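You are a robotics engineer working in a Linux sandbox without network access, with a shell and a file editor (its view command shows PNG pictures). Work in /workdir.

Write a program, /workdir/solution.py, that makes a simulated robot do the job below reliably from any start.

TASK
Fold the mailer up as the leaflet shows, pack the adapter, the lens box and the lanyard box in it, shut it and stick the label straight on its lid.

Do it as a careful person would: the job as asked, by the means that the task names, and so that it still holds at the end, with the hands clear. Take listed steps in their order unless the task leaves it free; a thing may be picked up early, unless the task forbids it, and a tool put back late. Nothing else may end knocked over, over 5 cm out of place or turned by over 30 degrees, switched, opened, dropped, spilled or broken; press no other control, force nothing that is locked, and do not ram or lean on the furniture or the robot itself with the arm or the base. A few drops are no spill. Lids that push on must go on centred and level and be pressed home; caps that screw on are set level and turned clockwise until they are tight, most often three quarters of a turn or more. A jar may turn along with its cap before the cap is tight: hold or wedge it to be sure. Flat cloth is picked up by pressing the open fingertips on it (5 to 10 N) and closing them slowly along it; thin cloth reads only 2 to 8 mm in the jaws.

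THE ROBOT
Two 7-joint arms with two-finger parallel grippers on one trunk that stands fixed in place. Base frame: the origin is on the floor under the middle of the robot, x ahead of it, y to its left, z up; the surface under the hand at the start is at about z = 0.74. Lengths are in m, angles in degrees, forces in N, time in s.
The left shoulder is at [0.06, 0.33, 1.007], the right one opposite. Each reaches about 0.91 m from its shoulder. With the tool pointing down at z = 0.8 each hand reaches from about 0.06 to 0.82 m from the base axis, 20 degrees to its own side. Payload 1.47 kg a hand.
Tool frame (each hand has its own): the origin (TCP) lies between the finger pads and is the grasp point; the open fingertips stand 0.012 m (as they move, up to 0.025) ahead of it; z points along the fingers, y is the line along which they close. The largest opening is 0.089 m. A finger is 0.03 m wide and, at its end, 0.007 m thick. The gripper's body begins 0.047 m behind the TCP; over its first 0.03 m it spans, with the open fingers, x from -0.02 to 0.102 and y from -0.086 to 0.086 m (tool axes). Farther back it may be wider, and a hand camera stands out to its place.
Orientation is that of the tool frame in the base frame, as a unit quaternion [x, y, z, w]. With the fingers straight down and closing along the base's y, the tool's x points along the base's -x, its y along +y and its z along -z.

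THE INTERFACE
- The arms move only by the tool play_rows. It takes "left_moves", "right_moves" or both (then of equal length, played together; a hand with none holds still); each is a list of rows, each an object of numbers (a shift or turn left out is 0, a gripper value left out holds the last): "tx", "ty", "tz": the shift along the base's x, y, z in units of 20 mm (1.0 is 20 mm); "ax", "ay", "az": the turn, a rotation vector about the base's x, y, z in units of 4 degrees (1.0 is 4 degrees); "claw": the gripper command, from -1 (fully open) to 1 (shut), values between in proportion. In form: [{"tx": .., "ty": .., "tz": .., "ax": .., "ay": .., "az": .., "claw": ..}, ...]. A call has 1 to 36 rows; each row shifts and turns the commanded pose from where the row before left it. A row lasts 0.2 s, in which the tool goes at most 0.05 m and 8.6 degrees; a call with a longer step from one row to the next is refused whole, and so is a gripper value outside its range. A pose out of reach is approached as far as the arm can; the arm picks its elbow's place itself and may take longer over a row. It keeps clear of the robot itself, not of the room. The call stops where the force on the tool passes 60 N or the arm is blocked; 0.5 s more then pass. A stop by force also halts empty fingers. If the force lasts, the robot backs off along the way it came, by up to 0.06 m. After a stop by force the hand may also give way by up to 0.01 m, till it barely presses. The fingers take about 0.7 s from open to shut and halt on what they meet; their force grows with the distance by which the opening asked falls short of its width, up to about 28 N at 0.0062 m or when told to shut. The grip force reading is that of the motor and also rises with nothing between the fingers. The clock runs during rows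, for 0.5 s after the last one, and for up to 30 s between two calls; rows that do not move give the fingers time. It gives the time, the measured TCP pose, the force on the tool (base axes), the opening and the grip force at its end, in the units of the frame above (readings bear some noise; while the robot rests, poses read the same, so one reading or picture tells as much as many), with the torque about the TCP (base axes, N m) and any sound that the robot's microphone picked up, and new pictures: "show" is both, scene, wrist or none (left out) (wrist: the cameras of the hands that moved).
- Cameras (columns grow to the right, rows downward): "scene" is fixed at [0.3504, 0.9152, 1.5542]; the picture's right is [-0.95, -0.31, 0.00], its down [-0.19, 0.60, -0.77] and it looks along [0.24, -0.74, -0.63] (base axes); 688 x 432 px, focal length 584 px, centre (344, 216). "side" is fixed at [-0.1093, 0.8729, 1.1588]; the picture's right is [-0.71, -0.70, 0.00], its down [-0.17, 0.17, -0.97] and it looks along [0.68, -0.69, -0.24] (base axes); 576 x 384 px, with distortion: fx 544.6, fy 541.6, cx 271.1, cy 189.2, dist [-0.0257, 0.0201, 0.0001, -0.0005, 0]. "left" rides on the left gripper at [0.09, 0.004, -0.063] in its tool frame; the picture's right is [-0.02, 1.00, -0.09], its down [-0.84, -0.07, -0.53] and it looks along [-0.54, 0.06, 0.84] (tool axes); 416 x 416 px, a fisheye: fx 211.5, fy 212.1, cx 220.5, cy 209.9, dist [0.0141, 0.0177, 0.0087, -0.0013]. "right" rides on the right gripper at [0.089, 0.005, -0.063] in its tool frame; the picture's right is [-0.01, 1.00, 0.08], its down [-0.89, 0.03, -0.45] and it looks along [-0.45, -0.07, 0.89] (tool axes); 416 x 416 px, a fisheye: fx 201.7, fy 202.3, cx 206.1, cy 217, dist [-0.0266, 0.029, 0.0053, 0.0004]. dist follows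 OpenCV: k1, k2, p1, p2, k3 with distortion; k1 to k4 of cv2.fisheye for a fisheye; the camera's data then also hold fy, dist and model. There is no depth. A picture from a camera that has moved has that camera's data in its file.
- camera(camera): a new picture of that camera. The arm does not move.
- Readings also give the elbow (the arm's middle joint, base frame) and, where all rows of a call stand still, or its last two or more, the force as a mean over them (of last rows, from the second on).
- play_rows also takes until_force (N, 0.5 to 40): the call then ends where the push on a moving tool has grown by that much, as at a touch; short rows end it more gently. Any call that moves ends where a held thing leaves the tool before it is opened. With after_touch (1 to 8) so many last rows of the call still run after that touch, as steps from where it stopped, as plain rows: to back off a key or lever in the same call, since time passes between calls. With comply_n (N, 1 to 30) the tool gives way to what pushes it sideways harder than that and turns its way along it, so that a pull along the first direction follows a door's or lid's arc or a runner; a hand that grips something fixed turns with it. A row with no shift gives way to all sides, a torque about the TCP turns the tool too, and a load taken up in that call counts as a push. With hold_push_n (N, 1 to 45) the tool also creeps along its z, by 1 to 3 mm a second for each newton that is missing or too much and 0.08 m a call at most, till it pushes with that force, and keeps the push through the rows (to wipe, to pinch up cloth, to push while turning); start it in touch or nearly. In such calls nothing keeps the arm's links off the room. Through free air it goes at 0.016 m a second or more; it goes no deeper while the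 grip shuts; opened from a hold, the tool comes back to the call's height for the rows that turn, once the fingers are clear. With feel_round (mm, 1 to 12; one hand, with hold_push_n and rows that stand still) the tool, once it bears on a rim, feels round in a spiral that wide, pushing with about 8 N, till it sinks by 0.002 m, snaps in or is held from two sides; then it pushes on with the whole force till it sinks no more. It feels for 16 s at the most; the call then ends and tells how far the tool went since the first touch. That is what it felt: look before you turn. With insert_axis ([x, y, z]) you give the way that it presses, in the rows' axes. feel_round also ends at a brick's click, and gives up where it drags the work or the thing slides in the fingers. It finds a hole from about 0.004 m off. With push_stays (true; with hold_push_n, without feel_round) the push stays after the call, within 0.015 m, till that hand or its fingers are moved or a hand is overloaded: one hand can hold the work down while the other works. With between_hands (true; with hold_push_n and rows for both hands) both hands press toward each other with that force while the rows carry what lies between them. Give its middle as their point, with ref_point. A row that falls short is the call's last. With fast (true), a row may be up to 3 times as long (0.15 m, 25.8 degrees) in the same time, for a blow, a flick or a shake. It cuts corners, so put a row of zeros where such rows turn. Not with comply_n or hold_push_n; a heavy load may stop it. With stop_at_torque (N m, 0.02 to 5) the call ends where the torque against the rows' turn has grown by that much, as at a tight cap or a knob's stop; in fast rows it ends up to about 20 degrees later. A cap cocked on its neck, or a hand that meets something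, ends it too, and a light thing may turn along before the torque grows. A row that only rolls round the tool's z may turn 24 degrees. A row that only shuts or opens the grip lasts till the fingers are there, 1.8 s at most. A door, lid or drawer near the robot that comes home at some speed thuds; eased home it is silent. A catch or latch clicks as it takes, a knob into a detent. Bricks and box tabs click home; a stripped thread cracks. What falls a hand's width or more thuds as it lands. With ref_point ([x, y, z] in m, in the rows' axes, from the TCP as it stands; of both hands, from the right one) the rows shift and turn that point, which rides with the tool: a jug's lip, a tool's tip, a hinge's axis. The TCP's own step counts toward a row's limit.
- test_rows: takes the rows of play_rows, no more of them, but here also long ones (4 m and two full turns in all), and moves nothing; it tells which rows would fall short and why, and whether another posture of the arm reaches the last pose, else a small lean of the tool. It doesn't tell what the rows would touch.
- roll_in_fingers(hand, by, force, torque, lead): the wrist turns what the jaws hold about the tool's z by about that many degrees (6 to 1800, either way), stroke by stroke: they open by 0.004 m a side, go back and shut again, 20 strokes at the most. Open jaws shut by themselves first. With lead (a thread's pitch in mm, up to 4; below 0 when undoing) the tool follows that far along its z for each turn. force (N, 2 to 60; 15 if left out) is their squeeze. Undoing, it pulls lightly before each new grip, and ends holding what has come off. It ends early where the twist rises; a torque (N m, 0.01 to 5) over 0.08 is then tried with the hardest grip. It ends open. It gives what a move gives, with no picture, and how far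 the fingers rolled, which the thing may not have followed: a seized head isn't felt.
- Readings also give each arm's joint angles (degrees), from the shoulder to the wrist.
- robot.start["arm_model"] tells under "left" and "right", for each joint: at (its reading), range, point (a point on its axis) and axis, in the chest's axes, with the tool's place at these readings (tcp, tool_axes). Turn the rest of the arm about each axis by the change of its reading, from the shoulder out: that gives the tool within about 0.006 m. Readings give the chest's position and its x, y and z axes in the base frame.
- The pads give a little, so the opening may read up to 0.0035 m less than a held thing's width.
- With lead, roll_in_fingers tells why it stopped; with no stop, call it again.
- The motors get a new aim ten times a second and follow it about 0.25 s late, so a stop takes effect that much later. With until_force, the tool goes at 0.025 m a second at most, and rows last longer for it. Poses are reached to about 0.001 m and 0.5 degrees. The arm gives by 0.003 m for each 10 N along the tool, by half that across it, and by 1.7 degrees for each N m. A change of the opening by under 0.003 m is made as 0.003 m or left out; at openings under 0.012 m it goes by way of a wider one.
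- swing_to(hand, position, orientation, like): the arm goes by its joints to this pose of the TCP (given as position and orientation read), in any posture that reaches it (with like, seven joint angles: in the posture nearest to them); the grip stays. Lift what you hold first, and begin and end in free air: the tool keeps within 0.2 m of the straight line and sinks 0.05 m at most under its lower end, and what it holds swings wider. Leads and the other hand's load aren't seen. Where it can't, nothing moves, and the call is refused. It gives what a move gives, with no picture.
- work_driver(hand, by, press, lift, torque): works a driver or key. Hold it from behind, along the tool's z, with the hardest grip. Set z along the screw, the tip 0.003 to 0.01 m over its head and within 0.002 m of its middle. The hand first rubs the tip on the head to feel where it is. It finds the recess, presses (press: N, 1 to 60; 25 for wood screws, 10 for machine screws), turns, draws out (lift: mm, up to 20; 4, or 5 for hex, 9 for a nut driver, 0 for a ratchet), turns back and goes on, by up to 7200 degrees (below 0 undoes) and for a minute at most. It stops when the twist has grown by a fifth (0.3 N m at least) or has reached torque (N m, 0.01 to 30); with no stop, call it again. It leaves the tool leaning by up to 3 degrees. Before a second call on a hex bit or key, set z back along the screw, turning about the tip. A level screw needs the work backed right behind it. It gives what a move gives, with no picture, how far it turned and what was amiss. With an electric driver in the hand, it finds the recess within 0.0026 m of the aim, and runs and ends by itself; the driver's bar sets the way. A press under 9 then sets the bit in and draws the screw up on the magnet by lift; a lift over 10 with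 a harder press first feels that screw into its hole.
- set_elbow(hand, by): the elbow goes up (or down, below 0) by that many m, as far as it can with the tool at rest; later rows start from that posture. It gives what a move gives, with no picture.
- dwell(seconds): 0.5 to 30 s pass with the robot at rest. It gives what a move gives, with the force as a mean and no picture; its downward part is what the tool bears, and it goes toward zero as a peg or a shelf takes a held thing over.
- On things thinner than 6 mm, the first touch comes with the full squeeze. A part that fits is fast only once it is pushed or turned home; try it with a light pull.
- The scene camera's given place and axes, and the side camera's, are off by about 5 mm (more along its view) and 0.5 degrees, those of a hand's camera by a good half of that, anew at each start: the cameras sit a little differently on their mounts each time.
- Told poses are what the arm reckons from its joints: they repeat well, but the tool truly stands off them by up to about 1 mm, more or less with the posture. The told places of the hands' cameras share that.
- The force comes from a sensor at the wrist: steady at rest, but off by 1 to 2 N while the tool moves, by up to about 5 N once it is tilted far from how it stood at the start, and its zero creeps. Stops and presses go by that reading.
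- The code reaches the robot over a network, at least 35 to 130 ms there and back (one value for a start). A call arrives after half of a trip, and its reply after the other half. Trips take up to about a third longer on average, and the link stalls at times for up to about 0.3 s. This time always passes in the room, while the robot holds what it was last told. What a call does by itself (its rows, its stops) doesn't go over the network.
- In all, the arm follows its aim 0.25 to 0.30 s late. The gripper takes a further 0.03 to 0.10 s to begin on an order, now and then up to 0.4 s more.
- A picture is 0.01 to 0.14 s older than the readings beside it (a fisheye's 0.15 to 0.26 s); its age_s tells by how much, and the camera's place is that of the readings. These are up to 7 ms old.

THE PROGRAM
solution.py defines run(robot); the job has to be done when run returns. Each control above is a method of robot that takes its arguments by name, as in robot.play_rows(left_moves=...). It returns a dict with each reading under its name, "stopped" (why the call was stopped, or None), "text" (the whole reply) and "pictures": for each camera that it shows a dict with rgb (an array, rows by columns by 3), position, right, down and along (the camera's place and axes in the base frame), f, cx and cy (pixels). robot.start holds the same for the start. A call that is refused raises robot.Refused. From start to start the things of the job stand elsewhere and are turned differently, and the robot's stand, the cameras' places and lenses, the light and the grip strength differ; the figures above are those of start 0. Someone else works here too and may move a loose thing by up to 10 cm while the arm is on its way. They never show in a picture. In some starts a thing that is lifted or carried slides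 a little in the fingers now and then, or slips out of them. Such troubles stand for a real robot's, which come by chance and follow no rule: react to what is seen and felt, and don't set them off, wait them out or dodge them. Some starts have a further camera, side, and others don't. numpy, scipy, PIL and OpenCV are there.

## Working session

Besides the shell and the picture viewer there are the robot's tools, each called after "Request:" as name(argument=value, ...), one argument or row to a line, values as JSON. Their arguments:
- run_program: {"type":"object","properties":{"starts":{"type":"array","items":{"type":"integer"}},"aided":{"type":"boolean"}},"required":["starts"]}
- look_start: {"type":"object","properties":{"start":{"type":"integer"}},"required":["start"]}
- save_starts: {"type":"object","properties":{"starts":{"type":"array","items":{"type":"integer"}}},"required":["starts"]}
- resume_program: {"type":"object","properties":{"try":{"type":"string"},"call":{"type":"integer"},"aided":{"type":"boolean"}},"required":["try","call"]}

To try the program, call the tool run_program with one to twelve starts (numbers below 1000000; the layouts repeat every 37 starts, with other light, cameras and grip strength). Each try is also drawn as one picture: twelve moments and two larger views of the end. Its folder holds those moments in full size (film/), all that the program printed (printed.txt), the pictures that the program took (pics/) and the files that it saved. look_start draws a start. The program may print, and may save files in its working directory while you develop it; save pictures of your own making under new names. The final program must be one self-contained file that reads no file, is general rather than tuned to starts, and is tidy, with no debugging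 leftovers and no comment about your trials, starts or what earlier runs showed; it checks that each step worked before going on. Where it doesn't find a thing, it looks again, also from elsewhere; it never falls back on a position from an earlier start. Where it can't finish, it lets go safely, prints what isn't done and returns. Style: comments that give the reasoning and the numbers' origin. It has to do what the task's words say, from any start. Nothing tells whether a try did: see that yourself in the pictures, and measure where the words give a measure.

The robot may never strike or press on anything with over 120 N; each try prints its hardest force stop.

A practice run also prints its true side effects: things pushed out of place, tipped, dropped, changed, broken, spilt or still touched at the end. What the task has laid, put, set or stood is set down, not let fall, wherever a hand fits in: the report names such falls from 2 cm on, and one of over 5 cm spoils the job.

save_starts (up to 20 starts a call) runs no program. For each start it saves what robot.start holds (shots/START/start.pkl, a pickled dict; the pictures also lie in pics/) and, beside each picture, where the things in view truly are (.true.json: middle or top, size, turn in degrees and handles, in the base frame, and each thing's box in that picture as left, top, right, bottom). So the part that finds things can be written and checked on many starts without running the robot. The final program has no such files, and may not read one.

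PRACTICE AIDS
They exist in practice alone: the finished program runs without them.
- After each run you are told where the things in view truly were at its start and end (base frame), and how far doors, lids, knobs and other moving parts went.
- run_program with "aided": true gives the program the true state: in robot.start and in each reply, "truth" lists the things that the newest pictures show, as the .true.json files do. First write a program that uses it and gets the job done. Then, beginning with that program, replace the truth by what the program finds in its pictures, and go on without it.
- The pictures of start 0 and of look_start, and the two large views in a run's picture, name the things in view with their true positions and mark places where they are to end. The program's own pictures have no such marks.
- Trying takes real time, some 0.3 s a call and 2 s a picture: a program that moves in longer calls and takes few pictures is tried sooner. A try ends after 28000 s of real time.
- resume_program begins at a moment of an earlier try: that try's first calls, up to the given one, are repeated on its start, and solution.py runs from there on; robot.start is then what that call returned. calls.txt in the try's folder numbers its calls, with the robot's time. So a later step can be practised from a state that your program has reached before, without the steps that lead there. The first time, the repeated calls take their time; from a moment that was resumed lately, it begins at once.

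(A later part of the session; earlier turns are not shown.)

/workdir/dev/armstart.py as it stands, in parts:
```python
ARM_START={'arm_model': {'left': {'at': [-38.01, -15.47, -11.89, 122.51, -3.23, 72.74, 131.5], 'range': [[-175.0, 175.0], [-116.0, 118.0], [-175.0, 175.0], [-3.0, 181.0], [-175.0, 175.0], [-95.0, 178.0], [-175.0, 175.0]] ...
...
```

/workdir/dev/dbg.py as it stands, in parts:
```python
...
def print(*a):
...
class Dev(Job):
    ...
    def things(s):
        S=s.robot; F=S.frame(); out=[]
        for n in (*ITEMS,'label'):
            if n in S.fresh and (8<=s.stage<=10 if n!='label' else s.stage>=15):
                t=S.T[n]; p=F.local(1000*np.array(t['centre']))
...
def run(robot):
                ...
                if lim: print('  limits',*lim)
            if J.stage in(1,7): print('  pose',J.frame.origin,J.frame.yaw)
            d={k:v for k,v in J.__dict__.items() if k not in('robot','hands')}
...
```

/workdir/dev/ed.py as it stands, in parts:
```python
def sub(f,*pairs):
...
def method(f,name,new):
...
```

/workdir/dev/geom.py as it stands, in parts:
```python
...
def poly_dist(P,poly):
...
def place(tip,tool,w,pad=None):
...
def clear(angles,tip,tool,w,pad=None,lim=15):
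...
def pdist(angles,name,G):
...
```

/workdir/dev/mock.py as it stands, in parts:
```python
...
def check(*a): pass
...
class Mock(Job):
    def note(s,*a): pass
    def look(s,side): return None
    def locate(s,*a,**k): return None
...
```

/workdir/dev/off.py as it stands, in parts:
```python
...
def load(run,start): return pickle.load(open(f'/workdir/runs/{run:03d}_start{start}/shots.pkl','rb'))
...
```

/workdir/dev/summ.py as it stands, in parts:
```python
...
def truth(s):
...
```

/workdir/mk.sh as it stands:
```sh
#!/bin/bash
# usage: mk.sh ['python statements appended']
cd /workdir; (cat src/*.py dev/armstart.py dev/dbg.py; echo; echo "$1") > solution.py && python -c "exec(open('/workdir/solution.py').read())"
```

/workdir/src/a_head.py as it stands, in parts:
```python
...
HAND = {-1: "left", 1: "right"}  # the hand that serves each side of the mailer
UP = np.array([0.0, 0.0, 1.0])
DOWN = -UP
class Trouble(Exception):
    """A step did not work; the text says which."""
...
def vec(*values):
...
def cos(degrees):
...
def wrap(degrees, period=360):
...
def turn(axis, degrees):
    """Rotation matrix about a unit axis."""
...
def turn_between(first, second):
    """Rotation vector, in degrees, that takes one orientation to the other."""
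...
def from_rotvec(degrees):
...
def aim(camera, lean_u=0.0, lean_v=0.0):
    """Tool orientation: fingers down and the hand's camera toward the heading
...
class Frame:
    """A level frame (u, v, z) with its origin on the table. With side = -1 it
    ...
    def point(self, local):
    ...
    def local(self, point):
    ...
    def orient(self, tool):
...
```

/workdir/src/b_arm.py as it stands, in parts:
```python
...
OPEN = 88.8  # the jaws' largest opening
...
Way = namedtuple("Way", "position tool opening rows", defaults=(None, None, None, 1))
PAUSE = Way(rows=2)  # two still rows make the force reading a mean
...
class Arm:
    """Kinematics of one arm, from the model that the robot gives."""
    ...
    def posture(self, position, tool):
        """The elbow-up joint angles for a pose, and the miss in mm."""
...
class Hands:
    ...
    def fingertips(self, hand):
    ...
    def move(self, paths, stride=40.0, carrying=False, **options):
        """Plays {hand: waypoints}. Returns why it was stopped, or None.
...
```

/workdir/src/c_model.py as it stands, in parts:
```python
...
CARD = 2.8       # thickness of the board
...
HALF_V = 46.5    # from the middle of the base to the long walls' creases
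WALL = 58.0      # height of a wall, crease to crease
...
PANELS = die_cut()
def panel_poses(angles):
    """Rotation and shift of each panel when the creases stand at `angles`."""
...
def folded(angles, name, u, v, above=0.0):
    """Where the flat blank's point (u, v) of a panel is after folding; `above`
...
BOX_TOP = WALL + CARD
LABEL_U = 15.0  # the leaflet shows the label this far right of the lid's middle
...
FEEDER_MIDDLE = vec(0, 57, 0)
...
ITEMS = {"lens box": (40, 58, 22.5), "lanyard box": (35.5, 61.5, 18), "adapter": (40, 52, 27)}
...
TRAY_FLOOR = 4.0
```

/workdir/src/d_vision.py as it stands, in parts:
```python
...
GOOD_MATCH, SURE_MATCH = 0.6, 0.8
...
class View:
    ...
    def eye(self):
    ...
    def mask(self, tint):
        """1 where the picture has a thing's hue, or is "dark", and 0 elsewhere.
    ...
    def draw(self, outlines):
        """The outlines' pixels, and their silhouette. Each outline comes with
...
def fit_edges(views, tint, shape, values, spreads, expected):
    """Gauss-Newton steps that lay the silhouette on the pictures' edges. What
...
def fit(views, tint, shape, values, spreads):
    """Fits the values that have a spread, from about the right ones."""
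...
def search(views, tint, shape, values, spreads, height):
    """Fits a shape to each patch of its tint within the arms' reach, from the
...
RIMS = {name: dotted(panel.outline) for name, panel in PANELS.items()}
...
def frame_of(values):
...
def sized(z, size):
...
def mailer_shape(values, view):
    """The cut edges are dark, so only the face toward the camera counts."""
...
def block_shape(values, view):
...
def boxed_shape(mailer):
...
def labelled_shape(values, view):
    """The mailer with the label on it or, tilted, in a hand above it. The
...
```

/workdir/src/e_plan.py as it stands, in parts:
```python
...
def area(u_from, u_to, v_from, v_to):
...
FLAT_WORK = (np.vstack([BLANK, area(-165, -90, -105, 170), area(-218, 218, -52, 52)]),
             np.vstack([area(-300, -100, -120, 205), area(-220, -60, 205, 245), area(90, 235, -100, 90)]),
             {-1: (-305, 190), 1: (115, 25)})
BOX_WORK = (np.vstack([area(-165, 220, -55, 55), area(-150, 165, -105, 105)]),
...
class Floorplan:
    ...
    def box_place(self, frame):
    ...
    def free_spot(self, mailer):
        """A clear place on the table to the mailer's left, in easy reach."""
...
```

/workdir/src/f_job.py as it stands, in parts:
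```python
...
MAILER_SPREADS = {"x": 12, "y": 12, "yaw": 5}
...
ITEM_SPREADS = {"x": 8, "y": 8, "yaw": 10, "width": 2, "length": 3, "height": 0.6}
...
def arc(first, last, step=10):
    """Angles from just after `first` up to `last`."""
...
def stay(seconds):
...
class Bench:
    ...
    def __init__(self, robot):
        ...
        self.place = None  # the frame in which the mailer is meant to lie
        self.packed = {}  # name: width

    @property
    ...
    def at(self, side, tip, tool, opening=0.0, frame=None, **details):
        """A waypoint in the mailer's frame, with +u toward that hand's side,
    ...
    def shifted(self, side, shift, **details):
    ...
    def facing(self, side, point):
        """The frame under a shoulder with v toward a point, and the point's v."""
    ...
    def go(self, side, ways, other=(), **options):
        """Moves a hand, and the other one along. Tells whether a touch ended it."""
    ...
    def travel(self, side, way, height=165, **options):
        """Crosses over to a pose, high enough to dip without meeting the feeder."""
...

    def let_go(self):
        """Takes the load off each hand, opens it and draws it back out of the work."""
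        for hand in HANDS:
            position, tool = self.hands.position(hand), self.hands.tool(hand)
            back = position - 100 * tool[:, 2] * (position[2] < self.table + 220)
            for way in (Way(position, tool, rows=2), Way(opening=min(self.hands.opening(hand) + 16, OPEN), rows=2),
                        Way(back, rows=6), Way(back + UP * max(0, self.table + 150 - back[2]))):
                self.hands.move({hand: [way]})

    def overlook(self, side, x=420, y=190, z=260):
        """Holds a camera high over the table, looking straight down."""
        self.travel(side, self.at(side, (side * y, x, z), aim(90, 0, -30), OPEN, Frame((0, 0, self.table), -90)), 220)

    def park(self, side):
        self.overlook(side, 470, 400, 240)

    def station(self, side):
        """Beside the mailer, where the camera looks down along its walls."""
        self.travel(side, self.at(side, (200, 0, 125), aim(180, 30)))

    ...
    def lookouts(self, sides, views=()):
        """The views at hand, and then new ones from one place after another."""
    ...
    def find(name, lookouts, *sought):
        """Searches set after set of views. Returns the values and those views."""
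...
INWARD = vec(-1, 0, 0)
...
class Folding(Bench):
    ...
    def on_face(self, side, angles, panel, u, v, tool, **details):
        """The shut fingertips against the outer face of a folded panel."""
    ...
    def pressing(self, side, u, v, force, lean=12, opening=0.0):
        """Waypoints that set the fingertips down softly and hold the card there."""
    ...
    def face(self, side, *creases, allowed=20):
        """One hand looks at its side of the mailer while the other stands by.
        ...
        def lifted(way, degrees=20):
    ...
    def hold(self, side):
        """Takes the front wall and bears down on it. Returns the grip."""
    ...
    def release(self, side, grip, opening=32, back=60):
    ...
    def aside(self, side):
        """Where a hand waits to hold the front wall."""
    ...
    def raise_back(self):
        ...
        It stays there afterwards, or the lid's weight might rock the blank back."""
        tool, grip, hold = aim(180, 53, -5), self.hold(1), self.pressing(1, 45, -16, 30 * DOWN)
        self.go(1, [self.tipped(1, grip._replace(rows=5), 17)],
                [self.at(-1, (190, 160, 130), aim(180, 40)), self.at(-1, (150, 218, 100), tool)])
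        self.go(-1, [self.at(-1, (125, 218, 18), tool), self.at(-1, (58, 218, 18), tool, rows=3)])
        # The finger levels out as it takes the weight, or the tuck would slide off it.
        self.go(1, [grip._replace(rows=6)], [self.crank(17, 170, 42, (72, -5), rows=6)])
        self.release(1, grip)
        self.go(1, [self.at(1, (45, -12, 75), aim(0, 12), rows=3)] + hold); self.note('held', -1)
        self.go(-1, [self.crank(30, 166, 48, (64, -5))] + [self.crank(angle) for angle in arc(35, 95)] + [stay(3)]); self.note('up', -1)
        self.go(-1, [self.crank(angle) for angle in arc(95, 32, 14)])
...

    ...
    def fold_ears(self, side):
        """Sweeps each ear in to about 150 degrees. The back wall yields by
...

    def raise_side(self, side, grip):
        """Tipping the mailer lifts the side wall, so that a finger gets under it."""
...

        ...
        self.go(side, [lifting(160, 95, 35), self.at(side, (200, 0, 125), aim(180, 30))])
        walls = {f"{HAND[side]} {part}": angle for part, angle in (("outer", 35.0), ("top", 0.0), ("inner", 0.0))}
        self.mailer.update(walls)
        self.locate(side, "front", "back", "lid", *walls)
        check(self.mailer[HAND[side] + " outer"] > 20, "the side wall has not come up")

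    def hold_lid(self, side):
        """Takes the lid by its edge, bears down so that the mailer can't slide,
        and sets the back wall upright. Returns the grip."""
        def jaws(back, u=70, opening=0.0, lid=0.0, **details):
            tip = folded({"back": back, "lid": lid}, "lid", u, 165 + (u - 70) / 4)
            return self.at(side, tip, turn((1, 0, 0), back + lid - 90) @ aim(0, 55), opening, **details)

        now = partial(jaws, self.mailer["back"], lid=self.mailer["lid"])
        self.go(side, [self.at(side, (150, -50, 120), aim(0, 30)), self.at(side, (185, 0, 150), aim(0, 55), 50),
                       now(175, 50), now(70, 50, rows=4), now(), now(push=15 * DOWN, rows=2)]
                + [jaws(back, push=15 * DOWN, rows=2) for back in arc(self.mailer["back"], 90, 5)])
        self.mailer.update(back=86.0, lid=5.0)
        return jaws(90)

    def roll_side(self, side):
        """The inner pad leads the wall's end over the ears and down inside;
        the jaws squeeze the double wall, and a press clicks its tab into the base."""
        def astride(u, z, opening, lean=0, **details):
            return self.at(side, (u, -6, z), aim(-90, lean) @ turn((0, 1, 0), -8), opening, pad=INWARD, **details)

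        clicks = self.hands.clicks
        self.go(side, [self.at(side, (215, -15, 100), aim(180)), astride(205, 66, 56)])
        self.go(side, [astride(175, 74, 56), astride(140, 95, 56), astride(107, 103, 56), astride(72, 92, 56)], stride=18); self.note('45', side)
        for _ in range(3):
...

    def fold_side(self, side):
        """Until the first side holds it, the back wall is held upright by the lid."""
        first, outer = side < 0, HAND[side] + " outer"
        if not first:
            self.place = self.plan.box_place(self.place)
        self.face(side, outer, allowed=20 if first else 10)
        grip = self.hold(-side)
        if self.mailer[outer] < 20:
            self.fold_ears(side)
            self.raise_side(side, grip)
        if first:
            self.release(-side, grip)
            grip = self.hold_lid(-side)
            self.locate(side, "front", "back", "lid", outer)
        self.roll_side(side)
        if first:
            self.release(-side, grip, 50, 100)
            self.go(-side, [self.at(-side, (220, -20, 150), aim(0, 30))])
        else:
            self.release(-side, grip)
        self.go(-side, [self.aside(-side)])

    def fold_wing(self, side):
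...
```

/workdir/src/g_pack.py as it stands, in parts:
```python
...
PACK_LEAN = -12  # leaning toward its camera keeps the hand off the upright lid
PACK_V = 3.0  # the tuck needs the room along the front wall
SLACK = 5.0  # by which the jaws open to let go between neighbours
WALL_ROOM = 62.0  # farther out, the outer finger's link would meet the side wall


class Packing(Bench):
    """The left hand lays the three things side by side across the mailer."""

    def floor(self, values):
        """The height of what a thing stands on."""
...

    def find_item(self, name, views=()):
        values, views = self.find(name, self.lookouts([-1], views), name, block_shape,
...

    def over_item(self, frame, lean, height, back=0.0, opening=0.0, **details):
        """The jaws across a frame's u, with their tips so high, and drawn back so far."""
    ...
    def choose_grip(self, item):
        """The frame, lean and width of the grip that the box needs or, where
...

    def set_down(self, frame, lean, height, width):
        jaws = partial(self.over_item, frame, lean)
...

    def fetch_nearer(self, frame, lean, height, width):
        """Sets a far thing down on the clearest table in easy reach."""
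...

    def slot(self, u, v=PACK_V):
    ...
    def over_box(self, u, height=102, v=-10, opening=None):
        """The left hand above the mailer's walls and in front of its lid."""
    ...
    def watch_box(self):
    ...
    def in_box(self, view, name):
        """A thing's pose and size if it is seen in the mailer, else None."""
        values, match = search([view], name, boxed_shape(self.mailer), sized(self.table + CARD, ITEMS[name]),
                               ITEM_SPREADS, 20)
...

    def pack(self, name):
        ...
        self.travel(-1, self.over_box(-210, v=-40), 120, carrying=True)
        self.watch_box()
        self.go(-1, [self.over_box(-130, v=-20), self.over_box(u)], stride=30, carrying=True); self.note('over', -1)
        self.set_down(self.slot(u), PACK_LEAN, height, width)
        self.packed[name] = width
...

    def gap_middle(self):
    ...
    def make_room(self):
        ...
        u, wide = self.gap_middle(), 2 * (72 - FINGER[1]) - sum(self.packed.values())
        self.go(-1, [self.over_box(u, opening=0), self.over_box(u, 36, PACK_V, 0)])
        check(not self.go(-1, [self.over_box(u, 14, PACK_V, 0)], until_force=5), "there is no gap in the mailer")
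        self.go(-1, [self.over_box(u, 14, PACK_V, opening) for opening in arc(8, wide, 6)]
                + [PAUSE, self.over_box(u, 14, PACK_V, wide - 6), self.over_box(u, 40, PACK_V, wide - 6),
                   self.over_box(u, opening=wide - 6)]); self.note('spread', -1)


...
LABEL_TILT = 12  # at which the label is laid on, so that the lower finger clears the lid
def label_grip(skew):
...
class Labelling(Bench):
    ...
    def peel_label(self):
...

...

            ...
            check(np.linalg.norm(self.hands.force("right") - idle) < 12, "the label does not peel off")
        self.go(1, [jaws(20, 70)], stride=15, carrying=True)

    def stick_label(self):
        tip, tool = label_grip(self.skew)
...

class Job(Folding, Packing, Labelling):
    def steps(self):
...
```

```bash
cd /workdir/dev && cat > ../tmp/t.py <<'E'
exec(open('/workdir/dev/geom.py').read())
def tipc(tip,tool,deg,ang={}):
    R=turn((0,-1,0),deg); p=vec(-115,0,0)
    G=place(p+R.T@(np.array(tip)-p),R.T@tool,0); P=np.vstack(list(G.values()))
    return int(poly_dist(P,PANELS['right wing'].outline).min()),int(poly_dist(P,PANELS['tuck'].outline).min())
for h in (90,105,120,180,210,225,240):
  for v,lv in((218,-5),(226,-5),(226,0)):
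    tool=aim(h,53,lv); G=place((60,v,17),tool,0)
    print(h,v,lv,[tipc((60,v,17),tool,d) for d in (14,17,20)],'low',int(min(g[:,2].min() for g in G.values())),'cam',G['cam'][:,2].min().round(),G['cam'][:,1].max().round())
E
python ../tmp/t.py
```

```text
90 218 -5 [(11, 4), (11, 13), (10, 22)] low 10 cam 59.0 325.0
90 226 -5 [(19, 4), (19, 13), (17, 22)] low 10 cam 59.0 333.0
90 226 0 [(22, 4), (24, 13), (20, 22)] low 11 cam 52.0 341.0
105 218 -5 [(10, 0), (6, 9), (1, 19)] low 7 cam 81.0 325.0
105 226 -5 [(17, 1), (13, 10), (8, 19)] low 7 cam 81.0 333.0
105 226 0 [(20, 2), (19, 10), (15, 20)] low 8 cam 73.0 341.0
120 218 -5 [(6, 0), (0, 7), (0, 17)] low 5 cam 99.0 316.0
120 226 -5 [(12, 0), (4, 7), (0, 17)] low 5 cam 99.0 324.0
120 226 0 [(18, 0), (11, 8), (4, 17)] low 6 cam 93.0 334.0
180 218 -5 [(0, 1), (0, 10), (0, 19)] low 4 cam 129.0 225.0
180 226 -5 [(0, 1), (0, 10), (0, 20)] low 4 cam 129.0 233.0
180 226 0 [(0, 1), (0, 10), (0, 20)] low 5 cam 129.0 243.0
210 218 -5 [(0, 0), (3, 6), (13, 16)] low 4 cam 121.0 197.0
210 226 -5 [(0, 0), (7, 6), (17, 16)] low 4 cam 121.0 205.0
210 226 0 [(1, 0), (9, 6), (19, 16)] low 4 cam 124.0 217.0
225 218 -5 [(3, 0), (10, 6), (17, 16)] low 5 cam 108.0 190.0
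225 226 -5 [(9, 0), (16, 6), (23, 16)] low 5 cam 108.0 198.0
225 226 0 [(12, 0), (20, 6), (27, 15)] low 4 cam 113.0 210.0
240 218 -5 [(10, 0), (14, 8), (9, 17)] low 7 cam 93.0 183.0
240 226 -5 [(17, 0), (19, 8), (6, 17)] low 7 cam 93.0 191.0
240 226 0 [(21, 0), (24, 7), (11, 17)] low 6 cam 99.0 203.0
```

View /workdir/start0/pics/000_scene.png

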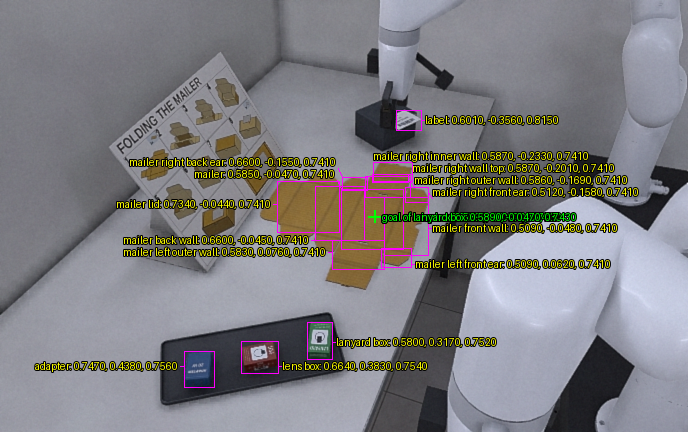

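```bash
cd /workdir/dev && cat > ../tmp/t.py <<'E'
exec(open('/workdir/dev/off.py').read())
P=pickle.load(open('/workdir/tmp/poses.pkl','rb'))
for s,(F,B,T) in P.items():
    f=frame_of(F); L=lambda n: np.int32(f.local(1000*np.array(T[n]['centre']))[:2]) if n in T else None
    print(s,int(F['x']),int(F['y']),F['yaw'],'label',L('label'),int(wrap(T['label']['yaw']-F['yaw'])),'tray',L('picking tray'),end=' | ' if s%2==0 else '\n')
E
python ../tmp/t.py
```

```text
0 555 -15 -90.0 label [341  45] -32 tray [-394  125] | 3 495 15 -90.0 label [349 132] 38 tray [-362   10]
4 510 0 -90.0 label [403  -4] 21 tray [-316   21] | 6 525 45 -90.0 label [289 142] -7 tray [-382  -11] | 7 450 -30 -97.5 label [226 135] -11 tray [-385   29]
11 555 135 -90.0 label [277 118] 23 tray [-382  -46]
12 525 30 -82.5 label [345  27] 14 tray [-371   89] | 13 510 30 -90.0 label [332  33] -18 tray [-372   64]
14 570 -165 -90.0 label [353  18] 17 tray [-268  171] | 15 510 165 -82.5 label [344  -5] 26 tray [-329   73]
16 525 -90 -90.0 label [342   9] -2 tray [-306  120] | 17 525 0 -82.5 label [380  -1] -5 tray [-322   67]
18 555 105 -90.0 label [325 102] 31 tray [-326  -45] | 19 540 0 -90.0 label [367  13] -36 tray [-368  131]
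20 570 0 -90.0 label [339  66] -18 tray [-328  119] | 21 510 -30 -90.0 label [401  50] -11 tray [-311  113]
23 480 -135 -90.0 label [444   8] 21 tray [-283   70]
25 540 30 -90.0 label [337 165] 49 tray [-354   -6]
26 495 30 -90.0 label [325 100] -7 tray [-355   44] | 27 555 -105 -82.5 label [299   7] -33 tray [-384   76]
28 555 105 -82.5 label [334  56] -19 tray [-407   32] | 29 510 0 -90.0 label [362  80] -13 tray [-274  106]
31 495 90 -90.0 label [337  31] 21 tray [-335   41]
34 525 60 -90.0 label [307  56] -5 tray [-365  104] | 36 570 60 -90.0 label [367 124] 10 tray [-290   88] | 
```

```bash
cd /workdir/dev && cat > ../tmp/e.py <<'E'
from ed import *
method('f','crank','''
    def crank(self, angle, radius=162, u=55, lean=(53, -3), camera=180, **details):
        """The left fingertips behind the back wall, lid and tuck, which turn as one."""
        return self.on_face(-1, {"back": angle}, "back", u, HALF_V + radius, aim(camera, *lean), **details)
''')
sub('f','''        tool, grip, hold = aim(180, 53, -5), self.hold(1), self.pressing(1, 45, -16, 30 * DOWN)
''','''        grip, hold = self.hold(1), self.pressing(1, 45, -16, 30 * DOWN)
        tool = aim(245, 53, -5)  # the hand's narrow side passes the wing
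''','''[self.at(-1, (190, 160, 130), aim(180, 40)), self.at(-1, (150, 218, 100), tool)])
        self.go(-1, [self.at(-1, (125, 218, 18), tool), self.at(-1, (58, 218, 18), tool, rows=3)])''',
'''[self.at(-1, (190, 160, 130), aim(220, 40)), self.at(-1, (150, 228, 100), tool)])
        self.go(-1, [self.at(-1, (125, 228, 17), tool), self.at(-1, (58, 228, 17), tool, rows=3)]); self.note('under', -1)''',
'[self.crank(17, 170, 42, (72, -5), rows=6)]','[self.crank(17, 178, 42, (72, -5), 245, rows=6)]',
'''[self.crank(30, 166, 48, (64, -5))] + [self.crank(angle) for angle in arc(35, 95)] + [stay(3)])''',
'''[self.crank(30, 170, 48, (64, -5), 230), self.crank(42, 164, 52, (56, -4), 205)]
                + [self.crank(angle) for angle in arc(45, 95)] + [stay(3)])''')
method('f','hold_lid','''
    def hold_lid(self, side):
        """Takes the lid by its edge and sets the back wall upright. A pull alone
        would drag the mailer along, so tilting the lid turns the wall up; then
        the hand can bear down on it. Returns the grip."""
        def jaws(back, lid, u=70, opening=0.0, **details):
            tip = folded({"back": back, "lid": lid}, "lid", u, 165 + (u - 70) / 4)
            return self.at(side, tip, turn((1, 0, 0), back + lid - 90) @ aim(0, 55), opening, **details)

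        now = partial(jaws, self.mailer["back"], self.mailer["lid"])
        self.go(side, [self.at(side, (150, -50, 120), aim(0, 30)), self.at(side, (185, 0, 150), aim(0, 55), 50),
                       now(175, 50), now(70, 50, rows=4), now()])
        for tilt in (17, 21, 25):
            self.go(side, [jaws(back, tilt, push=np.interp(back, (78, 92), (6, 20)) * DOWN, rows=2)
                           for back in arc(self.mailer["back"] - 4, 92, 5)] + [PAUSE]); self.note('tilted', side)
            self.go(side, [jaws(91, 1, push=20 * DOWN, rows=4)]); self.note('upright', side)
            self.mailer.update(back=87.0, lid=4.0)
            self.locate(-side, "front", "back", "lid", HAND[-side] + " outer")
            # With the wall under 83 degrees, its ear keeps the side wall's tab from its slot.
            if self.frame.local(self.hands.fingertips(HAND[side]))[1] < HALF_V + WALL * cos(84):
                return jaws(88, 2)
        raise Trouble("the back wall does not come upright")
''')
method('f','roll_side','''
    def roll_side(self, side, walls):
        """The inner pad leads the wall's end over the ears and down inside;
        the jaws squeeze the double wall, and a press clicks its tab into the base.
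        A wall that has sprung out again is curled, and the outer pad brings it up."""
        def astride(u, z, opening, lean=0, pad=INWARD, **details):
            return self.at(side, (u, -6, z), aim(-90, lean) @ turn((0, 1, 0), -8), opening, pad=pad, **details)

        if self.mailer[walls[1]] + self.mailer[walls[2]] < 45:
            over = [astride(u, z, 56) for u, z in ((205, 66), (175, 74), (140, 95), (107, 103), (72, 92))]
        else:
            over = [astride(u, z, 70, lean, -INWARD) for u, z, lean in (
                (180, 100, 48), (180, 42, 48), (97, 44, 48), (99, 54, 30), (104, 62, 12))]
        clicks = self.clicks_before.setdefault(side, self.hands.clicks)
        self.go(side, [self.at(side, (215, -15, 100), aim(180)), over[0]])
        self.mailer.update(zip(walls, (50.0, 45.0, 55.0)))
        self.go(side, over, stride=18); self.note('45', side)
        self.go(side, [astride(53, 66, 56, -4), astride(53, 50, 52, -9), astride(57, 30, 46, -14)], stride=12); self.note('130', side)
        self.go(side, [astride(69, 21, 34, -14), astride(79, 22, 19, -9), astride(87.5, 26, 6, -2), PAUSE,
                       astride(87.5, 19, 6, -2, rows=3), PAUSE], stride=5); self.note('seat', side)
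        self.go(side, [astride(76, 22, 30, rows=2), astride(76, 75, 30), astride(88, 75, 0, -8),
                       astride(88, 63, 0, -8, rows=2), astride(88, 62, 0, -8, push=18 * DOWN, rows=4), stay(2),
                       astride(88, 75, 0, -8, rows=3), astride(110, 120, 0)]); self.note('home', side)
        check(self.hands.clicks > clicks, "the side wall's tab has not clicked home")
        self.mailer.update(dict.fromkeys(walls + [f"{HAND[side]} {end} ear" for end in ("front", "back")], 90.0))
        self.go(side, [self.at(side, (190, -20, 140), aim(-120))])
        self.station(side)
''')
method('f','fold_side','''
    def fold_side(self, side):
        """Until the first side holds it, the back wall is held upright by the lid."""
        first, walls = side < 0, [f"{HAND[side]} {part}" for part in ("outer", "top", "inner")]
        if not first:
            self.place = self.plan.box_place(self.place)
        self.face(side, *walls, allowed=20 if first else 10)
        grip = self.hold(-side)
        if sum(self.mailer[wall] for wall in walls) < 20:
            self.fold_ears(side)
            self.raise_side(side, grip, walls)
        if first:
            self.release(-side, grip)
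            grip = self.hold_lid(-side)
        self.roll_side(side, walls)
        if first:
            self.release(-side, grip, 50, 100)
            self.go(-side, [self.at(-side, (220, -20, 150), aim(0, 30))])
        else:
            self.release(-side, grip)
        self.go(-side, [self.aside(-side)])
''')
sub('f','def raise_side(self, side, grip):','def raise_side(self, side, grip, walls):',
'''        walls = {f"{HAND[side]} {part}": angle for part, angle in (("outer", 35.0), ("top", 0.0), ("inner", 0.0))}
        self.mailer.update(walls)
''','''        self.mailer.update(zip(walls, (40.0, 0.0, 0.0)))
''','check(self.mailer[HAND[side] + " outer"] > 20, "the side','check(self.mailer[walls[0]] > 20, "the side',
'''        self.packed = {}  # name: width
''','''        self.clicks_before = {}  # side: how many had been heard before its wall was rolled in
        self.packed = {}  # name: width
''')
method('d','boxed_shape','''
def item_shape(mailer, values, view):
    """A block, less the mailer's panels that stand between it and the camera."""
    frame, outlines = frame_of(mailer), block_shape(values, view)
    ends = frame.local([view.eye, frame_of(values).point(values["height"] * UP)])
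    for name, (rotation, shift) in panel_poses(mailer).items():
        rim = RIMS[name][::2] @ rotation.T + shift
        if np.prod((ends - rim[0]) @ rotation[:, 2]) < 0:
            outlines.append((frame.point(rim), 0))
    return outlines
''')
sub('g','boxed_shape(self.mailer)','partial(item_shape, self.mailer)')
sub('e','{-1: (-305, 190), 1: (115, 25)}','{-1: (-305, 200), 1: (115, 25)}')
E
python ../tmp/e.py 2>&1 | tail -3; cp ../tmp/e.py e_tmp.py; python e_tmp.py; rm e_tmp.py; cat > ../tmp/t.py <<'E'
exec(open('/workdir/dev/off.py').read())
import collections
for n in ITEMS:
    S=[(s,truth(s)[n]) for s in range(111) if n in truth(s)]
    A=np.array([t['size'] for s,t in S])*1000; print(n,len(S),A.min(0),A.max(0),set(t.get('tilt') for s,t in S))
E
python ../tmp/t.py; timeout 500 python mock.py 4 4 0 3 7 11 14 15 18 20 23 24 27 31 36
```

```text
  File "/workdir/dev/../tmp/e.py", line 1, in <module>
    from ed import *
ModuleNotFoundError: No module named 'ed'
lens box 43 [37. 54. 21.] [43. 63. 24.] {0}
lanyard box 43 [33. 57. 17.] [39. 67. 19.] {0}
adapter 43 [37. 48. 25.] [43. 56. 29.] {0}
0 [555, -15, -90] 91 
3 [495, 15, -90] 92 raise_back:392 LJ3 65; raise_back:395 LJ3 74; raise_back:397 LJ3 70; fold_back:417 LJ3 74; station:89 LJ3 70
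7 [450, -30, -97] 96 raise_back:392 LJ3 66; raise_back:395 LJ3 75; raise_back:397 LJ3 70; fold_back:417 LJ3 75; station:89 LJ3 72
11 [555, 135, -90] 96 raise_back:392 Lmiss 4; raise_back:392 LJ3 69; raise_back:395 LJ3 69; raise_back:397 LJ3 66; fold_back:417 LJ3 68
14 [570, -165, -90] 92 raise_back:388 Lmiss 6; raise_back:390 Lmiss 32; raise_back:392 Lmiss 34; raise_back:392 LJ3 73; raise_back:395 Lmiss 18; raise_back:395 LJ3 68; raise_back:397 Lmiss 2
15 [510, 165, -82] 97 raise_back:392 LJ3 66; raise_back:395 LJ3 80; raise_back:397 LJ3 75; fold_back:417 LJ3 80; station:89 LJ3 76
18 [555, 105, -90] 96 
20 [570, 0, -90] 96 raise_back:390 Lmiss 2; raise_back:392 Lmiss 9; raise_back:392 LJ3 71; raise_back:395 LJ3 68; raise_back:397 LJ3 65; fold_back:417 LJ3 67
23 [480, -135, -90] 91 
24 [525, -150, -90] 90 
27 [555, -105, -82] 92 
31 [495, 90, -90] 94 raise_back:392 LJ3 66; raise_back:395 LJ3 77; raise_back:397 LJ3 72; fold_back:417 LJ3 77; station:89 LJ3 73
36 [570, 60, -90] 95 raise_back:390 Lmiss 2; raise_back:392 Lmiss 9; raise_back:392 LJ3 70; raise_back:395 LJ3 68; raise_back:397 LJ3 65; fold_back:417 LJ3 68
```

```bash
cd /workdir/dev && cat > ../tmp/t.py <<'E'
exec(open('/workdir/dev/geom.py').read())
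exec(open('/workdir/dev/armstart.py').read()); A=Arm(ARM_START,'left')
def sim(h0,h1,v0,v1,lv,l1=72):
    B=0; out=[]; T0,T1=aim(h0,53,lv),aim(h1,l1,lv); p0=vec(58,v0,17); p1=vec(44,v1,42)
    for t in np.linspace(0,1,7):
        tool=from_rotvec(t*turn_between(T0,T1))@T0; tip=p0+(p1-p0)*t
        R=turn((0,-1,0),17*(1-t)); p=vec(-115,0,0); G=place(p+R.T@(tip-p),R.T@tool,0)
        while B<40:
            Rr,s=panel_poses({'back':B})['tuck']; Q=(np.vstack([G['finger+'],G['finger-']])-s)@Rr
            if Q[Q[:,0]<76,2].max()<0: break
            B+=1
        out.append((B,int(pdist({'back':B},'right wing',G))))
    J=[]
    for F in (Frame((495,90,740),-90,-1),Frame((525,-100,740),-90,-1)):
        for p,T in((p0,T0),(p1,T1)): J.append(int(A.posture(F.point(p-24*T[:,2]),F.orient(T))[0][6]))
    print(h0,h1,v0,v1,lv,out,J)
for a in((245,245,228,220,-5),(235,215,230,224,-4),(225,205,232,226,-3),(225,180,232,228,-3),(180,180,226,228,0),(180,180,232,230,0),(180,180,218,213,-5),(130,150,230,224,-3)): sim(*a)
E
python ../tmp/t.py
```

```text
245 245 228 220 -5 [(0, 24), (2, 20), (6, 18), (11, 18), (15, 17), (20, 17), (24, 17)] [164, 158, -170, 169]
235 215 230 224 -4 [(0, 23), (3, 19), (7, 15), (11, 10), (15, 5), (19, 1), (23, 0)] [-169, -168, -162, -157]
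225 205 232 226 -3 [(0, 21), (3, 15), (7, 10), (11, 4), (15, 0), (18, 0), (22, 2)] [-165, -157, -151, -145]
225 180 232 228 -3 [(0, 21), (3, 12), (7, 4), (10, 0), (14, 3), (18, 4), (23, 4)] [-165, -132, -151, -119]
180 180 226 228 0 [(0, 0), (1, 0), (6, 0), (10, 0), (15, 2), (19, 4), (22, 7)] [-122, -128, -103, -109]
180 180 232 230 0 [(0, 3), (1, 3), (5, 3), (10, 4), (14, 5), (18, 7), (22, 9)] [-121, -128, -94, -103]
180 180 218 213 -5 [(0, 0), (1, 0), (6, 0), (11, 0), (16, 0), (20, 0), (25, 0)] [-130, -137, -114, -127]
130 150 230 224 -3 [(0, 3), (3, 5), (7, 4), (11, 5), (15, 6), (19, 7), (23, 8)] [-75, -103, -57, -90]
```

```bash
cd /workdir/dev && sed -i 's/^for a in((245.*/for a in((120,125,230,224,-7),(115,120,230,224,-7),(115,115,229,222,-8),(110,110,228,221,-10)): sim(*a)/' ../tmp/t.py && python ../tmp/t.py; cat > /workdir/e.sh <<'E'
#!/bin/bash
# usage: e.sh <<'E' ... edits
cd /workdir/dev; (echo "from ed import *"; cat) | python -
E
chmod +x /workdir/e.sh
```

```text
120 125 230 224 -7 [(0, 4), (2, 9), (6, 10), (10, 12), (15, 13), (19, 15), (23, 15)] [-71, -83, -54, -72]
115 120 230 224 -7 [(0, 8), (2, 11), (6, 12), (10, 14), (14, 16), (18, 18), (22, 15)] [-66, -78, -49, -67]
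115 115 229 222 -8 [(0, 5), (2, 10), (6, 11), (10, 13), (14, 15), (18, 17), (22, 15)] [-67, -74, -51, -64]
110 110 228 221 -10 [(0, 5), (2, 9), (6, 10), (10, 12), (14, 13), (18, 15), (22, 13)] [-65, -72, -49, -62]
```

```bash
cd /workdir && ./e.sh <<'E'
sub('f','aim(245, 53, -5)','aim(115, 53, -7)','aim(220, 40)), self.at(-1, (150, 228, 100)','aim(140, 40)), self.at(-1, (150, 225, 100)',
'(125, 228, 17), tool), self.at(-1, (58, 228, 17)','(125, 230, 17), tool), self.at(-1, (58, 230, 17)',
'[self.crank(17, 178, 42, (72, -5), 245, rows=6)]','[self.at(-1, (44, 224, 42), aim(120, 72, -7), rows=6)]',
'[self.crank(30, 170, 48, (64, -5), 230), self.crank(42, 164, 52, (56, -4), 205)]','[self.crank(30, 172, 48, (64, -5), 140), self.crank(42, 164, 52, (56, -4), 165)]')
sub('e','{-1: (-305, 200), 1: (115, 25)}','{-1: (-305, 195), 1: (115, 25)}','area(-220, -60, 205, 245)','area(-220, -60, 205, 255)')
method('d','item_shape','''
def boxed_shape(mailer, values, view):
    """A block in the mailer, less the walls that stand between it and the camera."""
    frame, outlines = frame_of(mailer), block_shape(values, view)
    ends = np.array([frame.local(view.eye), 20 * UP])
    for name, (rotation, shift) in panel_poses(mailer).items():
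        rim = RIMS[name] @ rotation.T + shift
        if name.endswith(("front", "inner")) and np.prod((ends - rim[0]) @ rotation[:, 2]) < 0:
            outlines.append((frame.point(rim), 0))
    return outlines
''')
sub('g','partial(item_shape, self.mailer)','partial(boxed_shape, self.mailer)')
sub('f','''        self.packed = {}  # name: width
''','''        self.packed = {}  # name: width
        self.carried = {}  # side: the waypoint at which that hand can safely let go of its load
        self.grip = self.skew = None  # how a thing and the label are held
''')
method('f','let_go','''
    def let_go(self):
        """Takes the load off each hand, opens it unless it carries something,
        and draws it back out of the work."""
        for side, hand in HAND.items():
            position, tool = self.hands.position(hand), self.hands.tool(hand)
            opening = None if side in self.carried else min(self.hands.opening(hand) + 16, OPEN)
            back = position - 100 * tool[:, 2] * (position[2] < self.table + 220)
            for way in (Way(position, tool, rows=2), Way(opening=opening, rows=2),
                        Way(back, rows=6), Way(back + UP * max(0, self.table + 150 - back[2]))):
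                self.hands.move({hand: [way]})

    def put_back(self, side):
        """Lowers a hand's load where it came from until it touches down."""
        way = self.carried.pop(side)._replace(opening=None)
        self.travel(side, way._replace(position=way.position + 45 * UP), 130)
        self.go(side, [way], until_force=4)
        self.let_go()
''')
sub('g','''WALL_ROOM = 62.0  # farther out, the outer finger's link would meet the side wall
''','''WALL_ROOM = 62.0  # farther out, the outer finger's link would meet the side wall

# The jaws across a frame's u, leaned so far, with their tips so high over it and so wide.
Grip = namedtuple("Grip", "frame lean height width")
''')
method('g','find_item','''
    def find_item(self, name, views):
        """It lies on its broad face or, if it has fallen and looks too narrow, on its side."""
        width, length, height = ITEMS[name]
        for size in ((width, length, height), (height, length, width)):
            values, views = self.find(name, self.lookouts([-1], views), name, block_shape,
                                      sized(self.table + TRAY_FLOOR, size), ITEM_SPREADS, 15)
            values["z"] = self.floor(values)
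            values = fit_edges(views, name, block_shape, values, ITEM_SPREADS, values).values
            if values["width"] > 0.8 * width:
                break
        return values
''')
method('g','pick','''
    def approach(self, name):
        """Comes down over a thing, looking again from just above it. Returns the grip for it."""
        self.park(-1)
        item = self.find_item(name, [self.look(-1)])
        for _ in range(4):
            frame, lean, width = self.choose_grip(item)
            self.travel(-1, self.over_item(frame, lean, 15, 70, width + 11), 125)
            seen, item = item, self.find_item(name, [self.look(-1)])
            turned = wrap(item["yaw"] - seen["yaw"], 180)
            if np.linalg.norm(frame_of(item).origin - frame.origin) < 12 and abs(turned) < 12:
                return Grip(Frame(frame_of(item).origin, frame.yaw + turned), lean, max(item["height"] - 17, 6), width)
        raise Trouble(f"the {name} keeps moving")

    def pick(self, name, grip):
        jaws, wide = partial(self.over_item, *grip[:3]), grip.width + 11
        self.go(-1, [jaws(45, wide)])
        check(not self.go(-1, [jaws(0, wide)], until_force=6), f"the fingers met something beside the {name}")
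        self.go(-1, [jaws(0, grip.width)._replace(opening=grip.width - 9), PAUSE]); self.note('gripped ' + name, -1)
        self.grip = grip._replace(width=self.hands.opening("left"))
        check(self.holding(), f"the {name} is not in the jaws")
        self.carried[-1] = jaws(0, grip.width)
        self.go(-1, [self.shifted(-1, 45 * UP, rows=3)], carrying=True)

    def holding(self):
        """Empty jaws close to the opening asked."""
        return self.hands.opening("left") > self.hands.command["left"].opening + 2
''')
method('g','set_down','''
    def set_down(self, frame):
        """Lowers the thing to touch. If that comes early, it sits askew in the
        jaws or something is in the way, and it is put back to be taken anew."""
        _, lean, height, width = self.grip
        jaws = partial(self.over_item, frame, lean)
        self.go(-1, [jaws(z, 0, width)._replace(opening=None) for z in (height + 14, height - 2)],
                until_force=4, carrying=True); self.note('set', -1)
        if frame.local(self.hands.fingertips("left"))[2] > height + 16:
            self.put_back(-1)
            raise Trouble("it met something on the way down")
        del self.carried[-1]
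        self.go(-1, [Way(self.hands.position("left")), Way(opening=width + SLACK), PAUSE])
        self.go(-1, [jaws(height + 25, 0, width + SLACK, rows=3), jaws(height + 25, 65, width + SLACK)])
''')
sub('g','SLACK = 5.0','SLACK = 6.0')
method('g','fetch_nearer','''
    def fetch_nearer(self):
        """Sets a far thing down on the clearest table in easy reach."""
        frame, lean, height, width = self.grip
        spot = Frame(self.plan.free_spot(self.frame), self.facing(-1, frame.origin)[0].yaw + 180)
        self.travel(-1, self.over_item(spot, lean, height + 50, 0, width)._replace(opening=None), 0, carrying=True)
        self.set_down(spot)
''')
method('g','in_box','''
    def in_box(self, name):
        """A thing's place (u, v) if it is seen in the mailer, else None."""
        view = self.watch_box()
        values, match = search([view], name, partial(boxed_shape, self.mailer),
                               sized(self.table + CARD, ITEMS[name]), ITEM_SPREADS, 20)
        if match > GOOD_MATCH:
            u, v, _ = self.frame.local(frame_of(values).origin)
            print("in box", u, v, match)
            if abs(u) < 75 and abs(v) < 25:
                return u, v
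        return None
''')
method('g','pack','''
    def take(self, name):
        """Picks a thing up wherever it lies; after a slip, that may be in the mailer."""
        self.carried.clear()
        fallen = self.grip and self.in_box(name)
        if fallen:
            self.travel(-1, self.over_box(fallen[0]), 102)
            self.pick(name, self.grip._replace(frame=self.slot(*fallen), width=ITEMS[name][0]))
            self.go(-1, [self.over_box(fallen[0])], carrying=True)
            return
        self.pick(name, self.approach(name))
        if self.grip.lean != PACK_LEAN:
            self.fetch_nearer()
            self.pick(name, self.approach(name))

    def pack(self, name):
        """The first two go to the right and the left end, the last between them."""
        if not (self.carried and self.holding() and self.grip.lean == PACK_LEAN):
            if self.carried and self.holding():
                self.put_back(-1)
            self.take(name)
        width = self.grip.width
        u = (WALL_ROOM - width / 2, width / 2 - WALL_ROOM, self.gap_middle())[len(self.packed)]
        self.travel(-1, self.over_box(-210, v=-40), 120, carrying=True)
        self.watch_box()
        check(self.holding(), f"the {name} has slipped out")
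        self.go(-1, [self.over_box(-130, v=-20), self.over_box(u), self.over_box(u, 85, -5)], stride=30, carrying=True); self.note('over', -1)
        self.set_down(self.slot(u))
        self.leave_box(u)
        check(self.in_box(name), f"the {name} is not in the mailer")
        self.packed[name], self.grip = width, None

    def leave_box(self, u):
        self.go(-1, [self.over_box(u), self.over_box(-130, v=-20), self.over_box(-210, v=-40)])
''')
sub('g','''        self.go(-1, [self.over_box(u, opening=0), self.over_box(u, 36, PACK_V, 0)])
''','''        self.watch_box()
        self.go(-1, [self.over_box(-130, v=-20), self.over_box(u, opening=0), self.over_box(u, 48, PACK_V, 0)])
''','''self.over_box(u, 40, PACK_V, wide - 6),
                   self.over_box(u, opening=wide - 6)]); self.note('spread', -1)
''','''self.over_box(u, 40, PACK_V, wide - 6)]); self.note('spread', -1)
        self.leave_box(u)
''','''        self.go(1, [jaws(20, 70)], stride=15, carrying=True)
''','''        lifted = jaws(0, 12)
        self.carried[1] = lifted._replace(position=lifted.position + label.axes @ FEEDER_MIDDLE)
        self.go(1, [jaws(20, 70)], stride=15)
''')
method('g','stick_label','''
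    def see_label(self, height, tilt, spreads):
        """How far the label is turned and shifted from its place on the lid, or None if it isn't there."""
        view = self.look(-1)
        expected = {**self.mailer, "u": LABEL_U, "v": 0.0, "turn": 0.0, "height": height, "tilt": tilt}
        seen = fit([view], "card", labelled_shape, expected, {**spreads, "u": 6, "v": 6, "turn": 6}).values
        hidden = view.draw(mailer_shape(seen, view))[1] - view.draw(labelled_shape(seen, view))[1]
        print("label", seen["u"], seen["v"], seen["turn"], cv2.mean(1 - view.mask("card"), hidden & view.known)[0])
        if cv2.mean(1 - view.mask("card"), hidden & view.known)[0] < 0.7:
            return None
        return seen["turn"], vec(seen["u"] - LABEL_U, seen["v"], 0)

    def watch_lid(self):
        self.travel(-1, self.at(-1, (90, 10, 150), aim(180, 20)))

    def dab(self, u, v):
        """Waypoints on which the left fingertips press a point of the label."""
        def above(z, **details):
            return self.at(-1, (-LABEL_U - u, v, BOX_TOP + z), aim(180, 10, 5), corner=DOWN, **details)

        return [above(15), above(1, rows=3), above(-1, push=7 * DOWN, rows=2), stay(1), above(15, rows=2)]

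    def lay_label(self):
        """Holds the label over the lid and lines it up by what the other hand
        sees. That hand tacks the far end down before the jaws let go."""
        if not self.carried:
            self.peel_label()
        tip, tool = label_grip(self.skew)
        tilt, askew, off = turn(turn(UP, self.skew) @ (-1, 0, 0), LABEL_TILT), 0.0, np.zeros(3)

        def jaws(z, back=0.0, opening=0.0, **details):
            turned = turn(UP, -askew) @ tilt
            place = (turned @ tip - off) * (1, 1, 0) + (LABEL_U, 0, BOX_TOP + z)
            return self.at(1, place - back * (turned @ tool)[:, 2], turned @ tool, opening, **details)

        self.watch_lid()
        self.locate(-1)
        self.travel(1, jaws(35), 170); self.note('over', -1)
        for z in (35, 18):
            seen = self.see_label(BOX_TOP + z - (tilt @ tip)[2], tilt, {})
            if seen is None:
                self.carried.clear()
                raise Trouble("the label is not in the jaws")
            askew, off = askew + seen[0], off + seen[1]
            self.go(1, [jaws(z), jaws(18, rows=3)])
        *down, up = self.dab(-24, 20)
        self.go(-1, [up._replace(position=up.position + self.frame.axes @ (-16, 0, 45))] + down, [jaws(15)]); self.note('tacked', -1)
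        self.carried.clear()
        self.go(1, [jaws(15, 0, 8), jaws(15, 35, 8, rows=4), jaws(70, 60, 8)])
        self.go(-1, [up])

    def press_label(self):
        self.park(1)
        self.travel(-1, self.dab(-10, 10)[0], 100)
        self.go(-1, [way for spot in ((0, 10), (26, 18), (24, -18), (-24, -18)) for way in self.dab(*spot)])
        self.watch_lid(); self.note('end', -1)
        seen = self.see_label(BOX_TOP, np.eye(3), MAILER_SPREADS)
        check(seen, "the label is not on the lid")
        check(abs(seen[0]) < 5, "the label is askew")
''')
s=open('/workdir/src/g_pack.py').read(); i=s.index('class Job(')
open('/workdir/src/g_pack.py','w').write(s[:i]+'''TRIES = 3


class Job(Folding, Packing, Labelling):
    def steps(self):
        """In the leaflet's order."""
        first, second, last = ((f"pack the {name}", partial(self.pack, name)) for name in ITEMS)
        return [("find the things", self.survey),
                ("lay the blank ready", self.place_blank),
                ("raise the front wall", self.raise_front),
                ("crease the front wall", self.crease_front),
                ("fold the back wall", self.fold_back),
                ("fold the left side", partial(self.fold_side, -1)),
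                ("fold the right side", partial(self.fold_side, 1)),
                first, second, ("make room in the mailer", self.make_room), last,
                ("fold the right wing", partial(self.fold_wing, 1)),
                ("fold the left wing", partial(self.fold_wing, -1)),
                ("crease the tuck", self.crease_tuck),
                ("shut the lid", self.shut_lid),
                ("lay the label on the lid", self.lay_label),
                ("press the label on straight", self.press_label)]

    def attempt(self, name, step, tries=TRIES):
        """Each step begins by looking, so it can be tried again from wherever it failed."""
        for _ in range(tries):
            try:
                step()
                return True
            except (Trouble, self.robot.Refused) as trouble:
                print(f"Trying to {name}: {trouble}.")
                self.let_go()
        return False


def run(robot):
    job = Job(robot)
    steps = job.steps()
    while steps and job.attempt(*steps[0]):
        steps.pop(0)
    for side in list(job.carried):
        job.attempt("put back what is in hand", partial(job.put_back, side), 1)
    for side in HAND:
        job.attempt("take a hand clear", partial(job.park, side))
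    print("Not done: " + "; ".join(name for name, _ in steps) if steps else "The mailer is packed, shut and labelled.")
''')
E
./mk.sh 'FIRST=4;LOAD="/workdir/runs/072_start3/state4.pkl";EXTRA=hang'; cd dev; timeout 500 python mock.py 4 4 0 3 7 11 14 15 20 24 27 31 36
```

```text
0 [555, -15, -90] 89 
3 [495, 15, -90] 89 
7 [450, -30, -97] 94 
11 [555, 135, -90] 93 
14 [570, -165, -90] 92 raise_back:401 Lmiss 28; raise_back:403 Lmiss 27; raise_back:403 LJ3 73; raise_back:406 Lmiss 17; raise_back:406 LJ3 70; raise_back:408 LJ3 68; raise_back:408 Lmiss 2
15 [510, 165, -82] 95 
20 [570, 0, -90] 95 raise_back:403 Lmiss 1; raise_back:406 LJ3 76; raise_back:408 LJ3 74; fold_back:428 LJ3 76; station:100 LJ3 75
24 [525, -150, -90] 88 
27 [555, -105, -82] 90 
31 [495, 90, -90] 91 
36 [570, 60, -90] 95 raise_back:406 LJ3 68; raise_back:408 LJ3 65; fold_back:428 LJ3 68
```

```bash
cd /workdir && sed -i 's/8<=s.stage<=10/7<=s.stage<=10/; s/J.stage in(1,7)/J.stage in(1,6)/' dev/dbg.py && ./mk.sh 'FIRST=4;LOAD="/workdir/runs/072_start3/state4.pkl";EXTRA=hang'
```

```text
(no output)
```

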